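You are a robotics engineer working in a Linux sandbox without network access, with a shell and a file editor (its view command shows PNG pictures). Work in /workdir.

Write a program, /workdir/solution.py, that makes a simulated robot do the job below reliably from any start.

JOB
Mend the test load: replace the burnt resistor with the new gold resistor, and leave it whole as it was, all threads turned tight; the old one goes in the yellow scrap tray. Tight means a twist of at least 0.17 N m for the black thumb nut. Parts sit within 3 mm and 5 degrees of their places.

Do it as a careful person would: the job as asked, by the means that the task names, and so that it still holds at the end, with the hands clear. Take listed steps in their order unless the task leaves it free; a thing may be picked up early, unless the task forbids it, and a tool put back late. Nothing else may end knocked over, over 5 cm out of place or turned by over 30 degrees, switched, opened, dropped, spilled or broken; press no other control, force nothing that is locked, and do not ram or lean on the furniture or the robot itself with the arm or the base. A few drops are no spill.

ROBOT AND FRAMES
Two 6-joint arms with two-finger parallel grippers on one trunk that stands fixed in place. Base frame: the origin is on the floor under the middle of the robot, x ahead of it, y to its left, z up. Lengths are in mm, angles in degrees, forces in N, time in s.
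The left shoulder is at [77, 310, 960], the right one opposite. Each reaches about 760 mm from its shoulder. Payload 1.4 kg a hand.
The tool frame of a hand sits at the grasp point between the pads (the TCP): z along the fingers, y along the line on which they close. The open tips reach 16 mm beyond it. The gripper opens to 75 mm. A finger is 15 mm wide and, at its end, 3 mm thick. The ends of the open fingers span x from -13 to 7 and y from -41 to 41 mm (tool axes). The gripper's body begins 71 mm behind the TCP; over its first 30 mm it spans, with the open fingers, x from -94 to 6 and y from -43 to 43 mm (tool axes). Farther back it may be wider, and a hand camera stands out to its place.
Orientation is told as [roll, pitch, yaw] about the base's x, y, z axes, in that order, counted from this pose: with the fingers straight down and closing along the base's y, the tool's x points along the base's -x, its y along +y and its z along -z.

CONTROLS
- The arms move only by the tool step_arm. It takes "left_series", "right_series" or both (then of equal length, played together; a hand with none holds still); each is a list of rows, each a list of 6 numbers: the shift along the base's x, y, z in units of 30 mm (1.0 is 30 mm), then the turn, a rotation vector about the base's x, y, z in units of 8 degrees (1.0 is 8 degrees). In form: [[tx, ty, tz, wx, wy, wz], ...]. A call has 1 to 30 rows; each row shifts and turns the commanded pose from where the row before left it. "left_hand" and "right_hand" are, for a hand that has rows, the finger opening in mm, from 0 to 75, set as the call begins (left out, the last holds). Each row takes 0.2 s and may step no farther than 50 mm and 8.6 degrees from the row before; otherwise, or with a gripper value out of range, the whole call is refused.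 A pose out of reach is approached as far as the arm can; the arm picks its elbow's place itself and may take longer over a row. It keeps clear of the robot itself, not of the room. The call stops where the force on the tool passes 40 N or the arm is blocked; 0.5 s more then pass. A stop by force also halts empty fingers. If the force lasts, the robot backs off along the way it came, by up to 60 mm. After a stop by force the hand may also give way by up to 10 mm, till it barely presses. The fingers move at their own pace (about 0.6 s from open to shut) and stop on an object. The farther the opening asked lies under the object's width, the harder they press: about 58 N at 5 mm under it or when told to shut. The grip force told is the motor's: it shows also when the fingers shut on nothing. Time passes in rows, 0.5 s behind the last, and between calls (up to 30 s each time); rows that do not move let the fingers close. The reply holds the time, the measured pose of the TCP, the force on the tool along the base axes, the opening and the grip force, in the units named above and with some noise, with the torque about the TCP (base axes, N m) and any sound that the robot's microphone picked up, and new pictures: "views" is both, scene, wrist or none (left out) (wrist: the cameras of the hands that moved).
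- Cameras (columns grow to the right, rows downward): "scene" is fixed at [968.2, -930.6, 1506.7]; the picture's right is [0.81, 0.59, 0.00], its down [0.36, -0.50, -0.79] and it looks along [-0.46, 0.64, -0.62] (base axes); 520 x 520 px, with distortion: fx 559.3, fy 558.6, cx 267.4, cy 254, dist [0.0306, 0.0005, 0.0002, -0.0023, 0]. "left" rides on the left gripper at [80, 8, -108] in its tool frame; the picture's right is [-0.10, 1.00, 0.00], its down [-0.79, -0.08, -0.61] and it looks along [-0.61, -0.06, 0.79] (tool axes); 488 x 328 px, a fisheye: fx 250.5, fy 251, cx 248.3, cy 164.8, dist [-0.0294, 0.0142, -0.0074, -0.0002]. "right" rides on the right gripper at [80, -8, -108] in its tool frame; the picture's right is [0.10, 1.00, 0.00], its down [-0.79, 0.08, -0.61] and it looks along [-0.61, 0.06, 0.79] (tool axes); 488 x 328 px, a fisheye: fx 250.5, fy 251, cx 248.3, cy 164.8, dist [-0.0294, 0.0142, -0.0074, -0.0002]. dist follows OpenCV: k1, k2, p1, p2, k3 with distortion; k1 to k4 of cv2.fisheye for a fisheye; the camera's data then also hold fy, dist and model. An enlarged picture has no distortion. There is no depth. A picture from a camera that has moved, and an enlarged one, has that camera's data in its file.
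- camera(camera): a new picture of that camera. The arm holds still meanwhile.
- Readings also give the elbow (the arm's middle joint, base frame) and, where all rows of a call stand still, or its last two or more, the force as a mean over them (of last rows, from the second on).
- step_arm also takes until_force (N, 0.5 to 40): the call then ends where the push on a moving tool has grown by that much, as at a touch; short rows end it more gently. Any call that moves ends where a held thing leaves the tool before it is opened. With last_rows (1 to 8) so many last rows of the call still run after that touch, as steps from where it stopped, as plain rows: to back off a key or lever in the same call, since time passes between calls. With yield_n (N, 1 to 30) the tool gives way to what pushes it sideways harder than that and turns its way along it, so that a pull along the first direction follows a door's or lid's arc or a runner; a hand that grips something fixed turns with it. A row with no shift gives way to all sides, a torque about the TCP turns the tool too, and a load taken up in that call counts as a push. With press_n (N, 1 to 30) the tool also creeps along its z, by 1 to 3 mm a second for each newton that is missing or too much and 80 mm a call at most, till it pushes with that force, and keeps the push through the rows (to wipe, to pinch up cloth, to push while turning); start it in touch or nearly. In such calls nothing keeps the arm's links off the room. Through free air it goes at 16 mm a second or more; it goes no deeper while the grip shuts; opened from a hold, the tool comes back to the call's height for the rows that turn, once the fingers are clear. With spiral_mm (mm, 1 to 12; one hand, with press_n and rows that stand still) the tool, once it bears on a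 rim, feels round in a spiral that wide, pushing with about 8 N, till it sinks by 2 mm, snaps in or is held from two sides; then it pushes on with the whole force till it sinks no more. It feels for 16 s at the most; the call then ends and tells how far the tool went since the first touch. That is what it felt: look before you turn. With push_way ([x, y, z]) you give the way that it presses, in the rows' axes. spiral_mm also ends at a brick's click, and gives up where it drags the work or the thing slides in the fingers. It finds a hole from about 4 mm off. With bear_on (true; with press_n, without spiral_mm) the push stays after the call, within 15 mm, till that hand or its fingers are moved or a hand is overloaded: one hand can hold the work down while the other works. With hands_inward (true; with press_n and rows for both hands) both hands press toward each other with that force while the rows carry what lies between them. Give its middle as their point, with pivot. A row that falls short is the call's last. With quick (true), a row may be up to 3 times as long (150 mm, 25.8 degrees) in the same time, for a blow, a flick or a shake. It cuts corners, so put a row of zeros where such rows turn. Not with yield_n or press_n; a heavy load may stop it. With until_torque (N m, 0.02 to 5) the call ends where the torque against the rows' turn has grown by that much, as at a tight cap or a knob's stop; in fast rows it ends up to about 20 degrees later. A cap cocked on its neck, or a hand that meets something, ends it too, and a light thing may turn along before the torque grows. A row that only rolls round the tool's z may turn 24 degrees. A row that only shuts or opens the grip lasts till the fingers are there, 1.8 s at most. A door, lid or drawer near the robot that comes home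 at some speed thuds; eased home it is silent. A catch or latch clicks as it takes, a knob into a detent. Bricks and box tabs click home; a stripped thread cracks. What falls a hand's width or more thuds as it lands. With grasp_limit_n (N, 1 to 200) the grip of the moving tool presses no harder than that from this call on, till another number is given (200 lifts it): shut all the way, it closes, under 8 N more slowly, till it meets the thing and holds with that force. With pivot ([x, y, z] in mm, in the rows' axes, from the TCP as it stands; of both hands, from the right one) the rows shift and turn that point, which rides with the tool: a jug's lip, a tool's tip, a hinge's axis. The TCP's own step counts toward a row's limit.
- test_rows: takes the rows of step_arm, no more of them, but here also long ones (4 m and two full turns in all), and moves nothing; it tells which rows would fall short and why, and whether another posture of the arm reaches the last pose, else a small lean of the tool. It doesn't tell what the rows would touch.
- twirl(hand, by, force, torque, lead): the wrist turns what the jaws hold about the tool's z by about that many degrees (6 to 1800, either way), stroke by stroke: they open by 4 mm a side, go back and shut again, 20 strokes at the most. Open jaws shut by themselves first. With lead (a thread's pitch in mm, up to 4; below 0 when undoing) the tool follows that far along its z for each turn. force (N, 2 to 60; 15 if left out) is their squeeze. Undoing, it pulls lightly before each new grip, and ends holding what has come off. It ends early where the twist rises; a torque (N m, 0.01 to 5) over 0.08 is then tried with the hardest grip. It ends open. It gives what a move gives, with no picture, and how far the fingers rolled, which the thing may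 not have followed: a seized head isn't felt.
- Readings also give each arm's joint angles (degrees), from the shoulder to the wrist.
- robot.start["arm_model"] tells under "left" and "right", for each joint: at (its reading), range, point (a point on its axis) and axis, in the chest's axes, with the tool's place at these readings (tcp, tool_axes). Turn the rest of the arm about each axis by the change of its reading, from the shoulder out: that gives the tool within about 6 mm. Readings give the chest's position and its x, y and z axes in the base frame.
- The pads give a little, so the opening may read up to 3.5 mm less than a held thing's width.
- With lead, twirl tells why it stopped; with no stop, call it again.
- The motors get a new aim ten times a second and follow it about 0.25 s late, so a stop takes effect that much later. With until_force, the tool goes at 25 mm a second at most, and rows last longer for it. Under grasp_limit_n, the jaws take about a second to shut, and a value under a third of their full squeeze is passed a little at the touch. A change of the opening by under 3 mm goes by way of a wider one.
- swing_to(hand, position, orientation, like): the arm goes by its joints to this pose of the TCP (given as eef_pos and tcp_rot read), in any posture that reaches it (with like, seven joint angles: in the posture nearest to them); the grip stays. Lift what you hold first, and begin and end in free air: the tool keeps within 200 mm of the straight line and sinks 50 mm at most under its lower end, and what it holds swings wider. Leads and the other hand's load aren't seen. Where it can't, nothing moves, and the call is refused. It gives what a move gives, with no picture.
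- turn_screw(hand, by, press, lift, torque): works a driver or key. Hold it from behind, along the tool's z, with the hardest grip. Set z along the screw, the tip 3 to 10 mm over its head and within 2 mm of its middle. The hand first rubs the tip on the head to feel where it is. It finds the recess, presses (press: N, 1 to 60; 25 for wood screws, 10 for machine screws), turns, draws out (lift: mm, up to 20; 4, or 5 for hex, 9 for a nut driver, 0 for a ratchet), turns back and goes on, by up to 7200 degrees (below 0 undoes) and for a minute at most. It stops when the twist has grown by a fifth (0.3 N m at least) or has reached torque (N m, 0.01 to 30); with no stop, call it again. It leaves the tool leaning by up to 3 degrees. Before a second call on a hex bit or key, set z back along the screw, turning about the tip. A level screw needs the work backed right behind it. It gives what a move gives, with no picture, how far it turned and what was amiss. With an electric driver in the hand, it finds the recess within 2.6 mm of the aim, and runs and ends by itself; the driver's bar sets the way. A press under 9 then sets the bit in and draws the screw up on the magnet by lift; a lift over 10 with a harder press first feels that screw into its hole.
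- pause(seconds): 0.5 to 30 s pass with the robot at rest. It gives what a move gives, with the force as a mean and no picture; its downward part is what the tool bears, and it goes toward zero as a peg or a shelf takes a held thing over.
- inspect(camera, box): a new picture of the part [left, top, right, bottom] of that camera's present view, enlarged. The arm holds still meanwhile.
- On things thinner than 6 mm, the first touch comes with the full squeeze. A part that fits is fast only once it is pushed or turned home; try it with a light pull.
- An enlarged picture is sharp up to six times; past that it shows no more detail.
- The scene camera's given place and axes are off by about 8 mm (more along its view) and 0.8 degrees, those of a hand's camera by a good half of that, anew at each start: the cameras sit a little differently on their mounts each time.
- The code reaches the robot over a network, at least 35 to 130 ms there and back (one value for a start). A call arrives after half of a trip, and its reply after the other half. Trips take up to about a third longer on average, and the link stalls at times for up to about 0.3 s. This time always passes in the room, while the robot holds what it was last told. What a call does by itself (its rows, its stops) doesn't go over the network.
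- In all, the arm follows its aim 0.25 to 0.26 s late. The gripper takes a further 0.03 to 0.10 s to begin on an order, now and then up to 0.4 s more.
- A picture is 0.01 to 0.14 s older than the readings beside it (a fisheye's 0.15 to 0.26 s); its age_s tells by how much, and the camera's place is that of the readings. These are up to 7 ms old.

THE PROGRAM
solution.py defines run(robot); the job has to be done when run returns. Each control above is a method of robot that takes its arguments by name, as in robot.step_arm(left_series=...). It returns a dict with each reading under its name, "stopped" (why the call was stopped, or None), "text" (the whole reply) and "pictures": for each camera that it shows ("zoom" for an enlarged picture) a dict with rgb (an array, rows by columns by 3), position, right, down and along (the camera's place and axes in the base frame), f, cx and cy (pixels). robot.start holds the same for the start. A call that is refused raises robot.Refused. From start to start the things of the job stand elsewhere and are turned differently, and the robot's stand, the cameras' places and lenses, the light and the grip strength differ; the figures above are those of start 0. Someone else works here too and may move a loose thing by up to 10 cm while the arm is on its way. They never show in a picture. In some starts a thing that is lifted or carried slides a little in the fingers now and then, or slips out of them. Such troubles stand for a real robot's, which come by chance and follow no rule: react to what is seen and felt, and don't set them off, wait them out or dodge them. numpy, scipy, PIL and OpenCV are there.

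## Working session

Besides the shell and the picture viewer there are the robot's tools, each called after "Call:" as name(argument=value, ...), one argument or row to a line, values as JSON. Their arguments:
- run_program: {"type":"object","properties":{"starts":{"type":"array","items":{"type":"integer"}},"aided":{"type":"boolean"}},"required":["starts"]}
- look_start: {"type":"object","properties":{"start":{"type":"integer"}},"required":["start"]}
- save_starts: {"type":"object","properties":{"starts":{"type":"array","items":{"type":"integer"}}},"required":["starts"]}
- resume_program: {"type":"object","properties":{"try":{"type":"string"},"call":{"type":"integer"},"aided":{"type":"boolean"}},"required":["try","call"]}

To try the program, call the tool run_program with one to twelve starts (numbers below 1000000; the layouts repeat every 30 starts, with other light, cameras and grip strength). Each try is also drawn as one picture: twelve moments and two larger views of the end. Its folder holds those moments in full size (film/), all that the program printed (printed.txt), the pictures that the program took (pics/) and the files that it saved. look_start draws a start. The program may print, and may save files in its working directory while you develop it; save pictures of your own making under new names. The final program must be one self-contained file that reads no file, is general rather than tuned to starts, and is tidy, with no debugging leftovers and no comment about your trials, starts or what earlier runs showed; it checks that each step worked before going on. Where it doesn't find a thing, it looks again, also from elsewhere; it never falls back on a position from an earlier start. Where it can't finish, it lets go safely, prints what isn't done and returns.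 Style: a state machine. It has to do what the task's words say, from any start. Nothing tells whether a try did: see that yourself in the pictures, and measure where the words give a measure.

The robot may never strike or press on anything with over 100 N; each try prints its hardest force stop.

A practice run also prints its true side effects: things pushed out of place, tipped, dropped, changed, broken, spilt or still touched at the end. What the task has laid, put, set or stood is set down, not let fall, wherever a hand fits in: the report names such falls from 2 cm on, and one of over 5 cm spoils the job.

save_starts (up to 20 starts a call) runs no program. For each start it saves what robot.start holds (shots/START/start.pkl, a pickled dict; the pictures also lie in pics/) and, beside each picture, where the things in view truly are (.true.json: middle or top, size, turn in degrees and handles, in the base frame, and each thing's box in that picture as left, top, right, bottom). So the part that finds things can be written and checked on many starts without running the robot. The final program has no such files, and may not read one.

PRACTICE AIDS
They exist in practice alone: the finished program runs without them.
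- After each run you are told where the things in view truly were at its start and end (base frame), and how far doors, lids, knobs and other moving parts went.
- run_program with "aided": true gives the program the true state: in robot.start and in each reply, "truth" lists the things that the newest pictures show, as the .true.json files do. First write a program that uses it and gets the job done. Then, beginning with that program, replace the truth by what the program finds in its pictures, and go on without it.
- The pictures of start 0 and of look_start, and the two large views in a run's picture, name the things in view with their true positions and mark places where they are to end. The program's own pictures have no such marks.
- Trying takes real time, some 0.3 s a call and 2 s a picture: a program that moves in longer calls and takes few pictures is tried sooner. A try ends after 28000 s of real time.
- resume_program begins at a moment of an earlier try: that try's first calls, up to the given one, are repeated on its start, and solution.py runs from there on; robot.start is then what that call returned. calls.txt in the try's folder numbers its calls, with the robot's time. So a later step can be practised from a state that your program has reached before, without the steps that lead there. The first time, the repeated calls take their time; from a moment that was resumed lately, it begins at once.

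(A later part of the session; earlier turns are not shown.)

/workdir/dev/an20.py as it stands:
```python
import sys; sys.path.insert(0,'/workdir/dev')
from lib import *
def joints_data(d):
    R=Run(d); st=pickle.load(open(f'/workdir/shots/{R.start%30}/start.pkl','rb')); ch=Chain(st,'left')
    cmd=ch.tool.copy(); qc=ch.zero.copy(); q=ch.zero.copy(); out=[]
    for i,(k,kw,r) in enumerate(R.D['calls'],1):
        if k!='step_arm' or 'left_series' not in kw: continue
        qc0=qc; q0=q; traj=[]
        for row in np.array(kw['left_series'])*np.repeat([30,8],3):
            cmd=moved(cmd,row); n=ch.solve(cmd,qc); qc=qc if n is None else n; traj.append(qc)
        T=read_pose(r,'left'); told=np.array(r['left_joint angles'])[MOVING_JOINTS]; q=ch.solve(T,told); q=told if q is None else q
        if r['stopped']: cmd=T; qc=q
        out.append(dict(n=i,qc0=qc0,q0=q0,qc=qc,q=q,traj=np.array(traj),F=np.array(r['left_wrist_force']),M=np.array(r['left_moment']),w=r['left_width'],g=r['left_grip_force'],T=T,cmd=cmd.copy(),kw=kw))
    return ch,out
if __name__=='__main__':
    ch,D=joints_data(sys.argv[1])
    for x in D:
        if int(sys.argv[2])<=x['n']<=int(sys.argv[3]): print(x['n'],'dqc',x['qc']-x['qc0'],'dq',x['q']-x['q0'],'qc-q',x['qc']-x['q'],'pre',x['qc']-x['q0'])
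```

```bash
cd /workdir; python dev/an20.py 013_start10 14 82 | cut -c1-220
```

```text
14 dqc [-0.31  0.7   2.79 -3.32 -0.7  -0.68] dq [-0.17  1.04  2.31 -3.03  0.13  0.  ] qc-q [ 0.02  0.09  0.03 -0.32 -0.28 -0.35] pre [-0.15  1.13  2.34 -3.36 -0.15 -0.35]
15 dqc [ 0.19 -0.06 -0.24  0.07  0.08 -0.  ] dq [ 0.42 -0.14 -0.17 -0.04  0.23  0.23] qc-q [-0.21  0.17 -0.04 -0.22 -0.42 -0.59] pre [ 0.21  0.03 -0.21 -0.26 -0.2  -0.36]
16 dqc [-0.22  0.07 -0.06  0.11 -0.15 -0.22] dq [-0.13  0.19 -0.42  0.19 -0.05 -0.4 ] qc-q [-0.31  0.04  0.31 -0.3  -0.52 -0.41] pre [-0.43  0.23 -0.1  -0.11 -0.57 -0.81]
18 dqc [-3.29 -3.89  1.11  2.83 -0.38 -2.84] dq [-3.61 -3.41  1.22  1.95 -0.73 -3.12] qc-q [ 0.02 -0.43  0.2   0.57 -0.17 -0.13] pre [-3.59 -3.84  1.42  2.53 -0.9  -3.24]
20 dqc [ 3.26  3.81 -0.71 -2.91  1.05  3.15] dq [ 3.27  3.3  -0.56 -2.36  1.15  3.21] qc-q [ 0.01  0.08  0.05  0.02 -0.26 -0.18] pre [ 3.28  3.37 -0.51 -2.34  0.88  3.03]
21 dqc [ 0.32  0.04 -0.27  0.33  0.27  0.23] dq [ 0.47 -0.02 -0.31  0.6   0.21  0.59] qc-q [-0.14  0.14  0.1  -0.25 -0.21 -0.54] pre [ 0.33  0.12 -0.21  0.35  0.    0.05]
22 dqc [-0.15  0.06  0.05 -0.28  0.05 -0.36] dq [-0.16 -0.26  0.44 -0.72  0.11 -0.54] qc-q [-0.13  0.46 -0.29  0.2  -0.28 -0.35] pre [-0.3   0.2   0.15 -0.52 -0.16 -0.89]
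24 dqc [-0.88  4.64 -9.82  5.67 -0.35 -0.68] dq [ -1.06   5.26 -10.36   5.75  -0.48  -0.57] qc-q [ 0.04 -0.15  0.25  0.11 -0.15 -0.46] pre [ -1.02   5.1  -10.11   5.86  -0.63  -1.03]
26 dqc [ 0.89 -4.33  9.44 -5.23  0.28  0.87] dq [ 1.02 -4.36  9.26 -4.69  0.31  0.71] qc-q [-0.09 -0.11  0.43 -0.43 -0.17 -0.3 ] pre [ 0.93 -4.48  9.69 -5.11  0.13  0.41]
27 dqc [ 0.05 -0.57  0.72 -0.62  0.11  0.04] dq [ 0.04 -0.97  1.32 -1.21  0.15  0.04] qc-q [-0.07  0.28 -0.17  0.16 -0.21 -0.3 ] pre [-0.03 -0.69  1.15 -1.05 -0.06 -0.26]
29 dqc [-0.96  3.04 -7.86  5.3  -0.36 -0.94] dq [-0.87  3.32 -8.07  5.24 -0.53 -0.89] qc-q [-0.16  0.01  0.04  0.22 -0.04 -0.34] pre [-1.03  3.32 -8.03  5.46 -0.57 -1.24]
31 dqc [ 0.97 -2.65  7.26 -4.71  0.31  0.94] dq [ 0.68 -3.16  7.56 -4.38  0.38  0.82] qc-q [ 0.13  0.53 -0.25 -0.11 -0.11 -0.22] pre [ 0.81 -2.64  7.3  -4.49  0.27  0.6 ]
32 dqc [ 0.2   0.25 -0.09 -0.27  0.11  0.08] dq [ 0.41  0.63 -0.47 -0.24  0.45  0.09] qc-q [-0.08  0.15  0.12 -0.14 -0.45 -0.24] pre [ 0.33  0.77 -0.34 -0.38 -0.01 -0.14]
33 dqc [-0.21 -0.38  0.39 -0.04 -0.34 -0.02] dq [-0.09 -0.49  0.63  0.04 -0.48  0.22] qc-q [-0.2   0.25 -0.12 -0.22 -0.31 -0.48] pre [-0.29 -0.23  0.51 -0.19 -0.8  -0.25]
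35 dqc [ 0.87 -6.58  3.65  3.3   1.05  1.08] dq [ 0.4  -6.56  4.24  2.1   0.41  0.05] qc-q [ 0.27  0.23 -0.71  0.98  0.32  0.55] pre [ 0.67 -6.33  3.53  3.08  0.74  0.6 ]
37 dqc [-0.98  6.69 -3.9  -3.38 -0.91 -1.32] dq [-0.79  6.89 -4.72 -2.12 -0.27 -0.72] qc-q [ 0.08  0.03  0.11 -0.29 -0.31 -0.05] pre [-0.71  6.92 -4.61 -2.4  -0.58 -0.77]
38 dqc [ 0.28 -0.21  0.22 -0.06  0.    0.43] dq [ 0.34 -0.37  0.2  -0.09 -0.04  0.54] qc-q [ 0.02  0.19  0.12 -0.26 -0.27 -0.15] pre [ 0.36 -0.18  0.33 -0.34 -0.31  0.38]
39 dqc [-0.06  0.15  0.02  0.02  0.03 -0.1 ] dq [ 0.06  0.26  0.18 -0.2   0.    0.11] qc-q [-0.11  0.07 -0.03 -0.03 -0.24 -0.36] pre [-0.05  0.33  0.15 -0.23 -0.24 -0.26]
41 dqc [-1.32 -4.47  1.13  3.5  -0.35 -1.37] dq [-1.11 -3.92  0.83  3.1  -0.32 -1.4 ] qc-q [-0.31 -0.48  0.27  0.36 -0.27 -0.33] pre [-1.42 -4.4   1.1   3.46 -0.59 -1.73]
43 dqc [ 1.19  4.36 -1.29 -3.28  0.38  1.16] dq [ 1.    3.56 -0.61 -3.27  0.41  1.14] qc-q [-0.12  0.32 -0.41  0.36 -0.3  -0.31] pre [ 0.88  3.88 -1.02 -2.91  0.12  0.83]
45 dqc [-0.11  0.41 -0.57  0.4  -0.09 -0.05] dq [-0.07  0.62 -0.79  0.56 -0.12 -0.16] qc-q [-0.17  0.12 -0.2   0.19 -0.26 -0.2 ] pre [-0.24  0.74 -0.99  0.75 -0.39 -0.36]
47 dqc [-0.08 -0.5   0.58 -0.24  0.02  0.08] dq [ 0.05 -0.59  0.57  0.13  0.16  0.25] qc-q [-0.3   0.2  -0.2  -0.18 -0.4  -0.37] pre [-0.25 -0.39  0.38 -0.05 -0.24 -0.12]
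48 dqc [-0.13  0.09  0.   -0.37 -0.14 -0.17] dq [-0.33  0.07 -0.01 -0.45 -0.23 -0.3 ] qc-q [-0.09  0.22 -0.18 -0.1  -0.32 -0.25] pre [-0.42  0.29 -0.19 -0.54 -0.54 -0.55]
49 dqc [0.2  0.02 0.01 0.08 0.09 0.12] dq [ 0.08  0.01 -0.02  0.15 -0.16  0.11] qc-q [ 0.03  0.23 -0.15 -0.17 -0.06 -0.23] pre [ 0.11  0.24 -0.18 -0.02 -0.22 -0.12]
51 dqc [ 0.35 -0.02  0.06 -0.02  0.32  0.25] dq [ 0.61 -0.03  0.08 -0.12  0.65  0.28] qc-q [-0.24  0.24 -0.18 -0.06 -0.39 -0.27] pre [ 0.38  0.21 -0.09 -0.19  0.26  0.02]
52 dqc [-0.26  0.01 -0.02  0.1  -0.32 -0.04] dq [-0.39  0.25 -0.48  0.37 -0.55  0.03] qc-q [-0.11 -0.01  0.29 -0.33 -0.16 -0.34] pre [-0.49  0.25 -0.19  0.04 -0.71 -0.3 ]
53 dqc [ 0.13 -0.24  0.46 -0.26  0.22 -0.07] dq [ 0.19 -0.35  0.93 -0.68  0.43 -0.21] qc-q [-0.17  0.1  -0.19  0.09 -0.37 -0.19] pre [ 0.02 -0.25  0.75 -0.59  0.06 -0.41]
55 dqc [-0.02  0.39 -0.83  0.49 -0.2   0.17] dq [-0.32  0.33 -0.93  0.7  -0.44  0.18] qc-q [ 0.13  0.16 -0.08 -0.12 -0.13 -0.2 ] pre [-0.19  0.49 -1.02  0.58 -0.57 -0.02]
56 dqc [ 0.29  0.07  0.09 -0.2   0.24 -0.01] dq [ 0.49  0.15  0.02 -0.28  0.41 -0.03] qc-q [-0.07  0.09 -0.01 -0.04 -0.3  -0.18] pre [ 0.42  0.24  0.01 -0.32  0.11 -0.21]
57 dqc [-0.2  -0.08  0.07  0.08 -0.16  0.02] dq [-0.21 -0.3  -0.13  0.63 -0.27  0.22] qc-q [-0.06  0.31  0.19 -0.59 -0.2  -0.38] pre [-0.27  0.01  0.06  0.04 -0.47 -0.16]
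59 dqc [-0.24  0.11  0.34 -0.63  0.02 -0.44] dq [-0.33  0.36  0.34 -0.96 -0.2  -0.54] qc-q [ 0.03  0.06  0.19 -0.26  0.02 -0.27] pre [-0.3   0.42  0.53 -1.22 -0.18 -0.82]
60 dqc [ 0.09 -0.25  0.    0.33  0.22  0.1 ] dq [ 0.28 -0.22  0.13  0.24  0.62  0.3 ] qc-q [-0.17  0.02  0.06 -0.17 -0.37 -0.47] pre [ 0.11 -0.19  0.19  0.07  0.25 -0.17]
61 dqc [-0.2  -0.04 -0.13  0.09 -0.41 -0.2 ] dq [-0.3  -0.41  0.04 -0.01 -0.61 -0.37] qc-q [-0.06  0.4  -0.11 -0.07 -0.17 -0.3 ] pre [-0.36 -0.01 -0.07 -0.08 -0.78 -0.67]
63 dqc [-0.    0.14  0.42 -0.56 -0.   -0.  ] dq [-0.01  0.16  0.3  -0.46 -0.   -0.01] qc-q [-0.05  0.38  0.01 -0.17 -0.17 -0.29] pre [-0.06  0.54  0.3  -0.63 -0.17 -0.3 ]
64 dqc [ 0.02  0.14  0.41 -0.55  0.01  0.02] dq [ 0.02  0.15  0.57 -0.72  0.01  0.02] qc-q [-0.05  0.37 -0.15 -0.   -0.17 -0.29] pre [-0.03  0.52  0.42 -0.72 -0.16 -0.27]
66 dqc [-0.    0.15  0.41 -0.56  0.    0.  ] dq [-0.24  0.24  0.49 -0.92 -0.11 -0.27] qc-q [ 0.19  0.28 -0.23  0.36 -0.05 -0.03] pre [-0.05  0.52  0.26 -0.56 -0.17 -0.29]
67 dqc [ 0.01  0.14  0.42 -0.56  0.    0.01] dq [ 0.15  0.1   0.32 -0.28  0.05  0.08] qc-q [ 0.06  0.32 -0.13  0.08 -0.1  -0.09] pre [ 0.2   0.42  0.19 -0.19 -0.05 -0.02]
69 dqc [ 0.02  0.17  0.39 -0.56  0.01  0.01] dq [-0.06  0.12  0.28 -0.39  0.01  0.04] qc-q [ 0.13  0.36 -0.02 -0.09 -0.1  -0.12] pre [ 0.07  0.48  0.26 -0.48 -0.09 -0.08]
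70 dqc [ 0.01  0.14  0.42 -0.57 -0.01  0.01] dq [ 0.2   0.46  0.22 -0.4   0.07  0.06] qc-q [-0.06  0.05  0.17 -0.26 -0.18 -0.17] pre [ 0.13  0.51  0.39 -0.66 -0.11 -0.11]
72 dqc [-0.    0.16  0.37 -0.53  0.    0.  ] dq [-0.04  0.18  0.29 -0.27 -0.06 -0.09] qc-q [-0.03  0.03  0.25 -0.52 -0.12 -0.08] pre [-0.06  0.22  0.54 -0.79 -0.18 -0.17]
73 dqc [ 0.02  0.17  0.38 -0.55  0.01  0.02] dq [ 0.01  0.01  0.54 -0.55  0.    0.01] qc-q [-0.01  0.2   0.1  -0.53 -0.11 -0.07] pre [-0.    0.21  0.64 -1.07 -0.11 -0.06]
75 dqc [-0.02 -0.61 -1.11  1.67 -0.   -0.02] dq [-0.08 -0.18 -0.95  1.13  0.    0.02] qc-q [ 0.06 -0.23 -0.05  0.01 -0.12 -0.1 ] pre [-0.03 -0.41 -1.01  1.15 -0.11 -0.08]
76 dqc [-0.01 -0.27 -0.62  0.88 -0.   -0.01] dq [ 0.11 -0.18 -0.75  0.85  0.06 -0.  ] qc-q [-0.07 -0.31  0.08  0.05 -0.18 -0.11] pre [ 0.04 -0.5  -0.67  0.9  -0.12 -0.11]
78 dqc [-0.02 -0.24 -0.65  0.89 -0.01 -0.02] dq [ 0.12 -0.19 -0.92  1.12  0.01  0.02] qc-q [-0.21 -0.36  0.35 -0.19 -0.19 -0.15] pre [-0.09 -0.55 -0.58  0.93 -0.19 -0.13]
79 dqc [-0.01 -0.23 -0.66  0.9  -0.   -0.01] dq [-0.06 -0.13 -0.66  0.78 -0.02 -0.06] qc-q [-0.16 -0.46  0.35 -0.06 -0.17 -0.1 ] pre [-0.22 -0.59 -0.32  0.72 -0.19 -0.16]
81 dqc [  2.39   9.   -15.72  11.19 -29.68 -83.76] dq [  2.33   8.3  -15.3   11.   -29.71 -83.32] qc-q [-0.11  0.24 -0.08  0.13 -0.14 -0.53] pre [  2.23   8.54 -15.37  11.13 -29.85 -83.85]
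82 dqc [-0.33  0.57  3.18 -4.06  0.    0.01] dq [-0.33  0.5   3.12 -3.55  0.07 -0.05] qc-q [-0.11  0.3  -0.02 -0.38 -0.21 -0.47] pre [-0.44  0.8   3.11 -3.93 -0.14 -0.52]
```

```bash
cd /workdir; ls; wc -l src/* dev/*
```

```text
dev
old
pics
runs
shots
solution.py
src
start0
tab.py
tmp
    88 src/a_geom.py
   128 src/b_shapes.py
    53 src/c_parts.py
   163 src/d_view.py
   146 src/e_chain.py
   169 src/f_arm.py
   391 src/g_bench.py
    79 src/h_swing.py
   431 src/i_job.py
    39 dev/an10.py
    14 dev/an11.py
    33 dev/an12.py
    17 dev/an13.py
    53 dev/an14.py
     6 dev/an15.py
    27 dev/an16.py
    19 dev/an17.py
    29 dev/an18.py
    12 dev/an19.py
    19 dev/an2.py
    18 dev/an20.py
    10 dev/an21.py
    22 dev/an22.py
    10 dev/an23.py
     5 dev/an24.py
     8 dev/an25.py
    17 dev/an26.py
    19 dev/an27.py
    36 dev/an6.py
    41 dev/an7.py
    54 dev/an8.py
    35 dev/an9.py
    92 dev/dbg.py
    19 dev/e1.py
    26 dev/e2.py
    29 dev/e3.py
    17 dev/e4.py
    28 dev/e5.py
    24 dev/e6.py
    60 dev/extra.py
    33 dev/lib.py
     2 dev/mk.sh
   149 dev/mock.py
    15 dev/mont.py
    35 dev/pf.py
    17 dev/plot.py
   122 dev/s1.py
     6 dev/sh.py
    10 dev/tw.py
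    90 dev/vlib.py
    35 dev/xlib.py
  3000 total
```

```bash
cd /workdir; cat src/a_geom.py src/b_shapes.py src/c_parts.py
```

```text
"""Mends the test load with the left arm, guided by the camera on its hand.

Lengths are in mm and angles in degrees; poses are 4 x 4 matrices. The work frame has its
origin on the table under the middle of the case, x away from the robot and z up.
"""
import re
from collections import namedtuple
from contextlib import suppress
from functools import cache
from itertools import combinations, product

import cv2
import numpy as np
from numpy.linalg import inv as inverse
from scipy.spatial import ConvexHull


class Setback(Exception):
    """A step did not work; it may be tried again."""


# ------------------------------------------------------------------ poses

UP = np.array([0.0, 0.0, 1.0])
FINGERS_DOWN = np.diag([-1.0, 1.0, -1.0])


def rot(vector):
    return cv2.Rodrigues(np.radians(np.asarray(vector, float)))[0]


def rotvec(matrix):
    return np.degrees(cv2.Rodrigues(np.ascontiguousarray(matrix[:3, :3]))[0].ravel())


def pose(position=(0, 0, 0), rotation=np.eye(3)):
    result = np.eye(4)
    result[:3, :3], result[:3, 3] = rotation, position
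    return result


def flat(x, y, z, yaw=0.0):
    return pose([x, y, z], rot([0, 0, yaw]))


def apply(p, points):
    return np.asarray(points, float) @ p[:3, :3].T + p[:3, 3]


def about(point, vector):
    """The turn by a rotation vector about a point."""
    turn = rot(vector)
    return pose(point - turn @ point, turn)


def raised(p, height):
    return pose(height * UP) @ p


def difference(a, b):
    """The shift and the rotation vector that lead from pose a to pose b."""
    return np.concatenate([b[:3, 3] - a[:3, 3], rotvec(b[:3, :3] @ a[:3, :3].T)])


def moved(p, step):
    return pose(p[:3, 3] + step[:3], rot(step[3:]) @ p[:3, :3])


def heading(p):
    return np.degrees(np.arctan2(p[1, 0], p[0, 0]))


def tilt(p):
    return np.degrees(np.arccos(np.clip(p[2, 2], -1, 1)))


def wrap(angle, period=360.0):
    return (angle + period / 2) % period - period / 2


def length(vector):
    return float(np.linalg.norm(vector))


def unit(vector):
    return vector / length(vector)


# ------------------------------------------------------------------ shapes

# A tint weighs red, green, blue and the least of the three so that a thing stands out from what surrounds it.
RED, GOLD, SOOTY = (1, -.5, -.5, 0), (.5, .5, -1, 0), (0, -.5, -.5, 0)
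LIGHT, DARK, GREY = (.33, .33, .33, 0), (-.33, -.33, -.33, 0), (0, 0, 0, 1)


def edge(a, b, outward, tint, step=3.0, trim=0.0):
    """Samples of an edge, as rows of point, direction, outward direction and tint."""
    a, b = np.asarray(a, float), np.asarray(b, float)
    size = length(b - a)
    way = (b - a) / size
    count = max(1, round((size - 2 * trim) / step))
    along = trim + (np.arange(count) + .5) / count * (size - 2 * trim)
    return np.c_[a + along[:, None] * way, np.tile(np.r_[way, outward, tint], (count, 1))]


def mirrored(samples, signs=((1, 1), (1, -1), (-1, 1), (-1, -1))):
    """Edge samples with their mirror images in x and y."""
    return np.vstack([samples * np.r_[[x, y, 1] * 3, 1, 1, 1, 1] for x, y in signs])


def rectangle(x, y, size_x, size_y):
    return np.array([[1, 1], [-1, 1], [-1, -1], [1, -1]]) * [size_x / 2, size_y / 2] + [x, y]


def circle(x, y, radius, sides=24):
    angles = np.arange(sides) * 2 * np.pi / sides
    return np.c_[x + radius * np.cos(angles), y + radius * np.sin(angles)]


def mark(outline, z, tint, step=3.0, trim=0.0):
    """The edge of a flat patch that has more of the tint than what lies around it."""
    return np.vstack([edge([*a, z], [*b, z], [b[1] - a[1], a[0] - b[0], 0] / np.hypot(*(b - a)), tint, step, trim)
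                      for a, b in zip(outline, np.roll(outline, -1, 0))])


class Solid:
    """A convex body."""

    def __init__(self, corners):
        self.corners = np.asarray(corners, float)
        self.planes = np.unique(ConvexHull(self.corners).equations.round(6), axis=0)

    def hides(self, eye, points, grow):
        """Tells for each point whether this body lies between it and the eye."""
        outside = self.planes[:, :3] @ eye + self.planes[:, 3] - grow
        rate = (points - eye) @ self.planes[:, :3].T
        crossing = -outside / np.where(np.abs(rate) < 1e-9, 1e-9, rate)
        enters = np.where(rate <= -1e-9, crossing, 0).max(1)
        leaves = np.where(rate > -1e-9, crossing, 1).min(1)
        return np.maximum(enters, 0) < np.minimum(leaves, 1)

    def gaps(self, points):
        return (points @ self.planes[:, :3].T + self.planes[:, 3]).max(1)

    def contour(self, eye):
        return []


class Prism(Solid):
    """An upright prism; with a tint, its contour is looked for in the pictures."""

    def __init__(self, outline, low, high, tint=None, step=2.0, trim=0.0):
        count = len(outline)
        super().__init__(np.c_[np.vstack([outline, outline]), np.repeat([low, high], count)])
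        self.edges = []
        if tint is None:
            return
        sides = np.roll(outline, -1, 0) - outline
        normals = np.c_[sides[:, 1], -sides[:, 0], np.zeros(count)] / np.hypot(*sides.T)[:, None]
        for i in range(count):
            a, b = outline[i], outline[(i + 1) % count]
            for start, end, other in (([*a, high], [*b, high], UP), ([*a, low], [*b, low], -UP),
                                      ([*a, low], [*a, high], normals[i - 1])):
                samples = edge(start, end, normals[i] + other, tint, step, trim)
                self.edges.append((np.array(start), normals[i], other, samples))

    def contour(self, eye):
        return [samples for point, one, other, samples in self.edges
                if ((eye - point) @ one > 0) != ((eye - point) @ other > 0)]


class Shape:
    """A thing made of convex bodies, with marks on it. Creases are marks that show from their outer side only."""

    def __init__(self, solids, marks=(), creases=()):
        self.solids, self.marks, self.creases = solids, list(marks), creases
        self.corners = np.vstack([np.zeros((0, 3))] + ([s.corners for s in solids] or [m[:, :3] for m in marks]))

    def hides(self, eye, points, grow):
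        return np.any([np.zeros(len(points), bool)] + [solid.hides(eye, points, grow) for solid in self.solids], 0)

    def gaps(self, points):
        return np.min([solid.gaps(points) for solid in self.solids], 0)

    def edges(self, eye, with_marks=True):
        contours = [samples for solid in self.solids for samples in solid.contour(eye)]
        creases = [rows[((eye - rows[:, :3]) * rows[:, 6:9]).sum(1) > 0] for rows in self.creases]
        rows = np.vstack(contours + (self.marks + creases if with_marks or not contours else []))
        return rows[~self.hides(eye, rows[:, :3], -0.15)]

    @cache
    def probes(self, step=6.0):
        """Points spread over the bodies."""
        return np.vstack([np.linspace(a, b, int(length(b - a) / step) + 2) for solid in self.solids
                          for a, b in combinations(solid.corners[::len(solid.corners) // 16 + 1], 2)])


def finger_solids(width):
    """The fingers at this opening, in the tool frame."""
    sections = ((16, -6, 2.5), (-15, -28, 6.5), (-71, -70, 24))
    return [Solid([[x, side * (width / 2 + y), z] for z, back, thick in pair for x in (6, back) for y in (0, thick)])
            for side in (-1, 1) for pair in (sections[:2], sections[1:])]


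def fingertip_shape(width):
    """The edges that the camera sees of the fingers' ends, in the tool frame."""
    lines = (((5.5, 1.1, 16), (5.5, 2.0, 16), (1, 0, 1), .15), ((6, 2.56, 13), (6, 5.21, -2), (0, 1, 0), 1.5),
             ((3, -.28, 16), (-4, -.28, 16), (0, -1, 0), 1.4), ((-8, -.32, 13), (-16, -.68, 1.5), (0, -1, 0), 2.8))
    half = np.array([0, width / 2, 0])
    return Shape([], [mirrored(edge(a + half, b + half, out, (.3, -.65, -.65, 0), step), ((1, 1), (1, -1)))
                      for a, b, out, step in lines])


GRIPPER_BODY = Prism(rectangle(-44, 0, 100, 120), -200, -71)
CAMERA_BODY = Prism(rectangle(80, 0, 50, 60), -140, -90)

# The parts. Each has its origin in the middle of its underside.
BOARD_TOP, SOCKET_FLOOR, SOCKET_RIM, SINK_SEAT, COVER_SEAT, NUT_SEAT, STUD_TOP = 8.0, 16.0, 21.2, 36.0, 52.0, 55.0, 63.0
STUD_Y, SOCKET_YS, THREAD_PITCH, THREAD_LENGTH, TRAY_FLOOR = 72.0, (-42.0, 0.0, 42.0), 1.0, 6.0, 4.0
FIN_XS = np.linspace(-17, 17, 7)


def case_shape(gold_ys):
    """The open case, in the work frame, with gold resistors in these sockets."""
    solids = [Prism(rectangle(0, 0, 91.6, 175.6), BOARD_TOP, SOCKET_FLOOR - 1)]
    for side in (-1, 1):
        solids += [Prism(rectangle(0, side * 86.1, 91.8, 3.7), BOARD_TOP, COVER_SEAT),
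                   Prism(rectangle(side * 44.05, 0, 3.7, 170), BOARD_TOP, 31.8),
                   Prism(circle(0, side * STUD_Y, 3, 8), BOARD_TOP, STUD_TOP)]
    lines = (((0, 87.95, 52.15), (44, 87.95, 52.15), (0, 1, 0), GREY, 3),
             ((0, 84.25, 52.15), (44, 84.25, 52.15), (0, -1, 0), GREY, 4),
             ((45.9, 85, 52.15), (45.9, 87.2, 52.15), (1, 0, 0), GREY, .7),
             ((45.9, 0, 31.8), (45.9, 82, 31.8), (1, 0, 0), GREY, 4),
             ((42.2, 0, 31.8), (42.2, 82, 31.8), (-1, 0, 0), GREY, 5),
             ((46, 0, 9.65), (46, 66, 9.65), (1, 0, -1), RED, 5),
             ((0, 88, 9.65), (26, 88, 9.65), (0, 1, -1), RED, 4))
    solids += [Prism(rectangle(0, y, 60, 22.6), BOARD_TOP, SOCKET_RIM + .8) for y in SOCKET_YS]
    solids += [Prism(rectangle(0, y, 55.8, 17.75), SOCKET_FLOOR, SINK_SEAT, GOLD, 1.5, 1) for y in gold_ys]
    return Shape(solids, [mirrored(edge(*line)) for line in lines] + [label_mark(y, SOCKET_FLOOR) for y in gold_ys])


def label_mark(y, z):
    return mark(rectangle(0, y, 50, 14.05), z + 20.5, LIGHT, 2.5, 1)


BOARD = Shape([Prism(rectangle(-10, 0, 170, 470), 0, BOARD_TOP)])
BRACKETS = Shape([Prism(rectangle(0, 0, 106, 190), BOARD_TOP, 20)])
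STUD = Shape([Prism(circle(0, 0, 3), 0.5, 7, GREY, 1)])
COVER = Shape([Prism(rectangle(0, 0, 92, 176), 0, 3, RED, 2.5, 1), Prism(rectangle(0, 0, 13, 54), 3, 24)],
              [mark(rectangle(x, y, 24, 3.2), 3, (-1, 0, 0, 0), 8, 1) for x in (-26, 26) for y in range(-56, 57, 8)])
NUT = Shape([Prism(circle(0, 0, 7), 0, 3), Prism(circle(0, 0, 12.25, 48), 3, 15, DARK)],
            [mark(circle(0, 0, 3.35), 15, DARK)])
SINK = Shape([Prism(rectangle(0, 0, 36, 160), 0, 4, DARK, 3, 1), Prism(rectangle(0, 0, 35.8, 120), 4, 15.8)],
             [edge((x + side, -58, 16), (x + side, 58, 16), (side, 0, 0), GREY, 12)
              for x in FIN_XS for side in (-1, 1) if abs(x + side) < 17]
             + [edge((x - .6, side * 60, 16), (x + .6, side * 60, 16), (0, side, 0), GREY, .6)
                for x in FIN_XS for side in (-1, 1)],
             [edge((-17, side * 80, 4), (17, side * 80, 4), (0, side, 0), GREY, 2) for side in (-1, 1)]
             + [edge((x - .6, side * 60, 4), (x + .6, side * 60, 4), (0, side, 0), DARK, .6)
                for x in FIN_XS for side in (-1, 1)]
             + [mark(circle(0, side * STUD_Y, 4)[::-1], 4, GREY) for side in (-1, 1)])
BLOCK = Shape([Prism(rectangle(0, 0, 56, 19), .5, 19.5, GOLD, 1.5, 1)])
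RESISTOR = Shape([Prism(rectangle(0, 0, 55.8, 17.75), 0, 20, GOLD, 1.5, 1)], [label_mark(0, 0)])
BURNT = Shape([Prism(rectangle(0, 0, 56, 18), 0, 20, SOOTY, 1.5, 1)])
TRAY_OUTLINE = Shape([Prism(rectangle(0, 0, 120, 90), 0, 26, GOLD, 3, 7)])
TRAY = Shape([Prism(rectangle(0, side * 42.5, 120, 5), 0, 26) for side in (-1, 1)]
             + [Prism(rectangle(side * 57.5, 0, 5, 90), 0, 26) for side in (-1, 1)])
```

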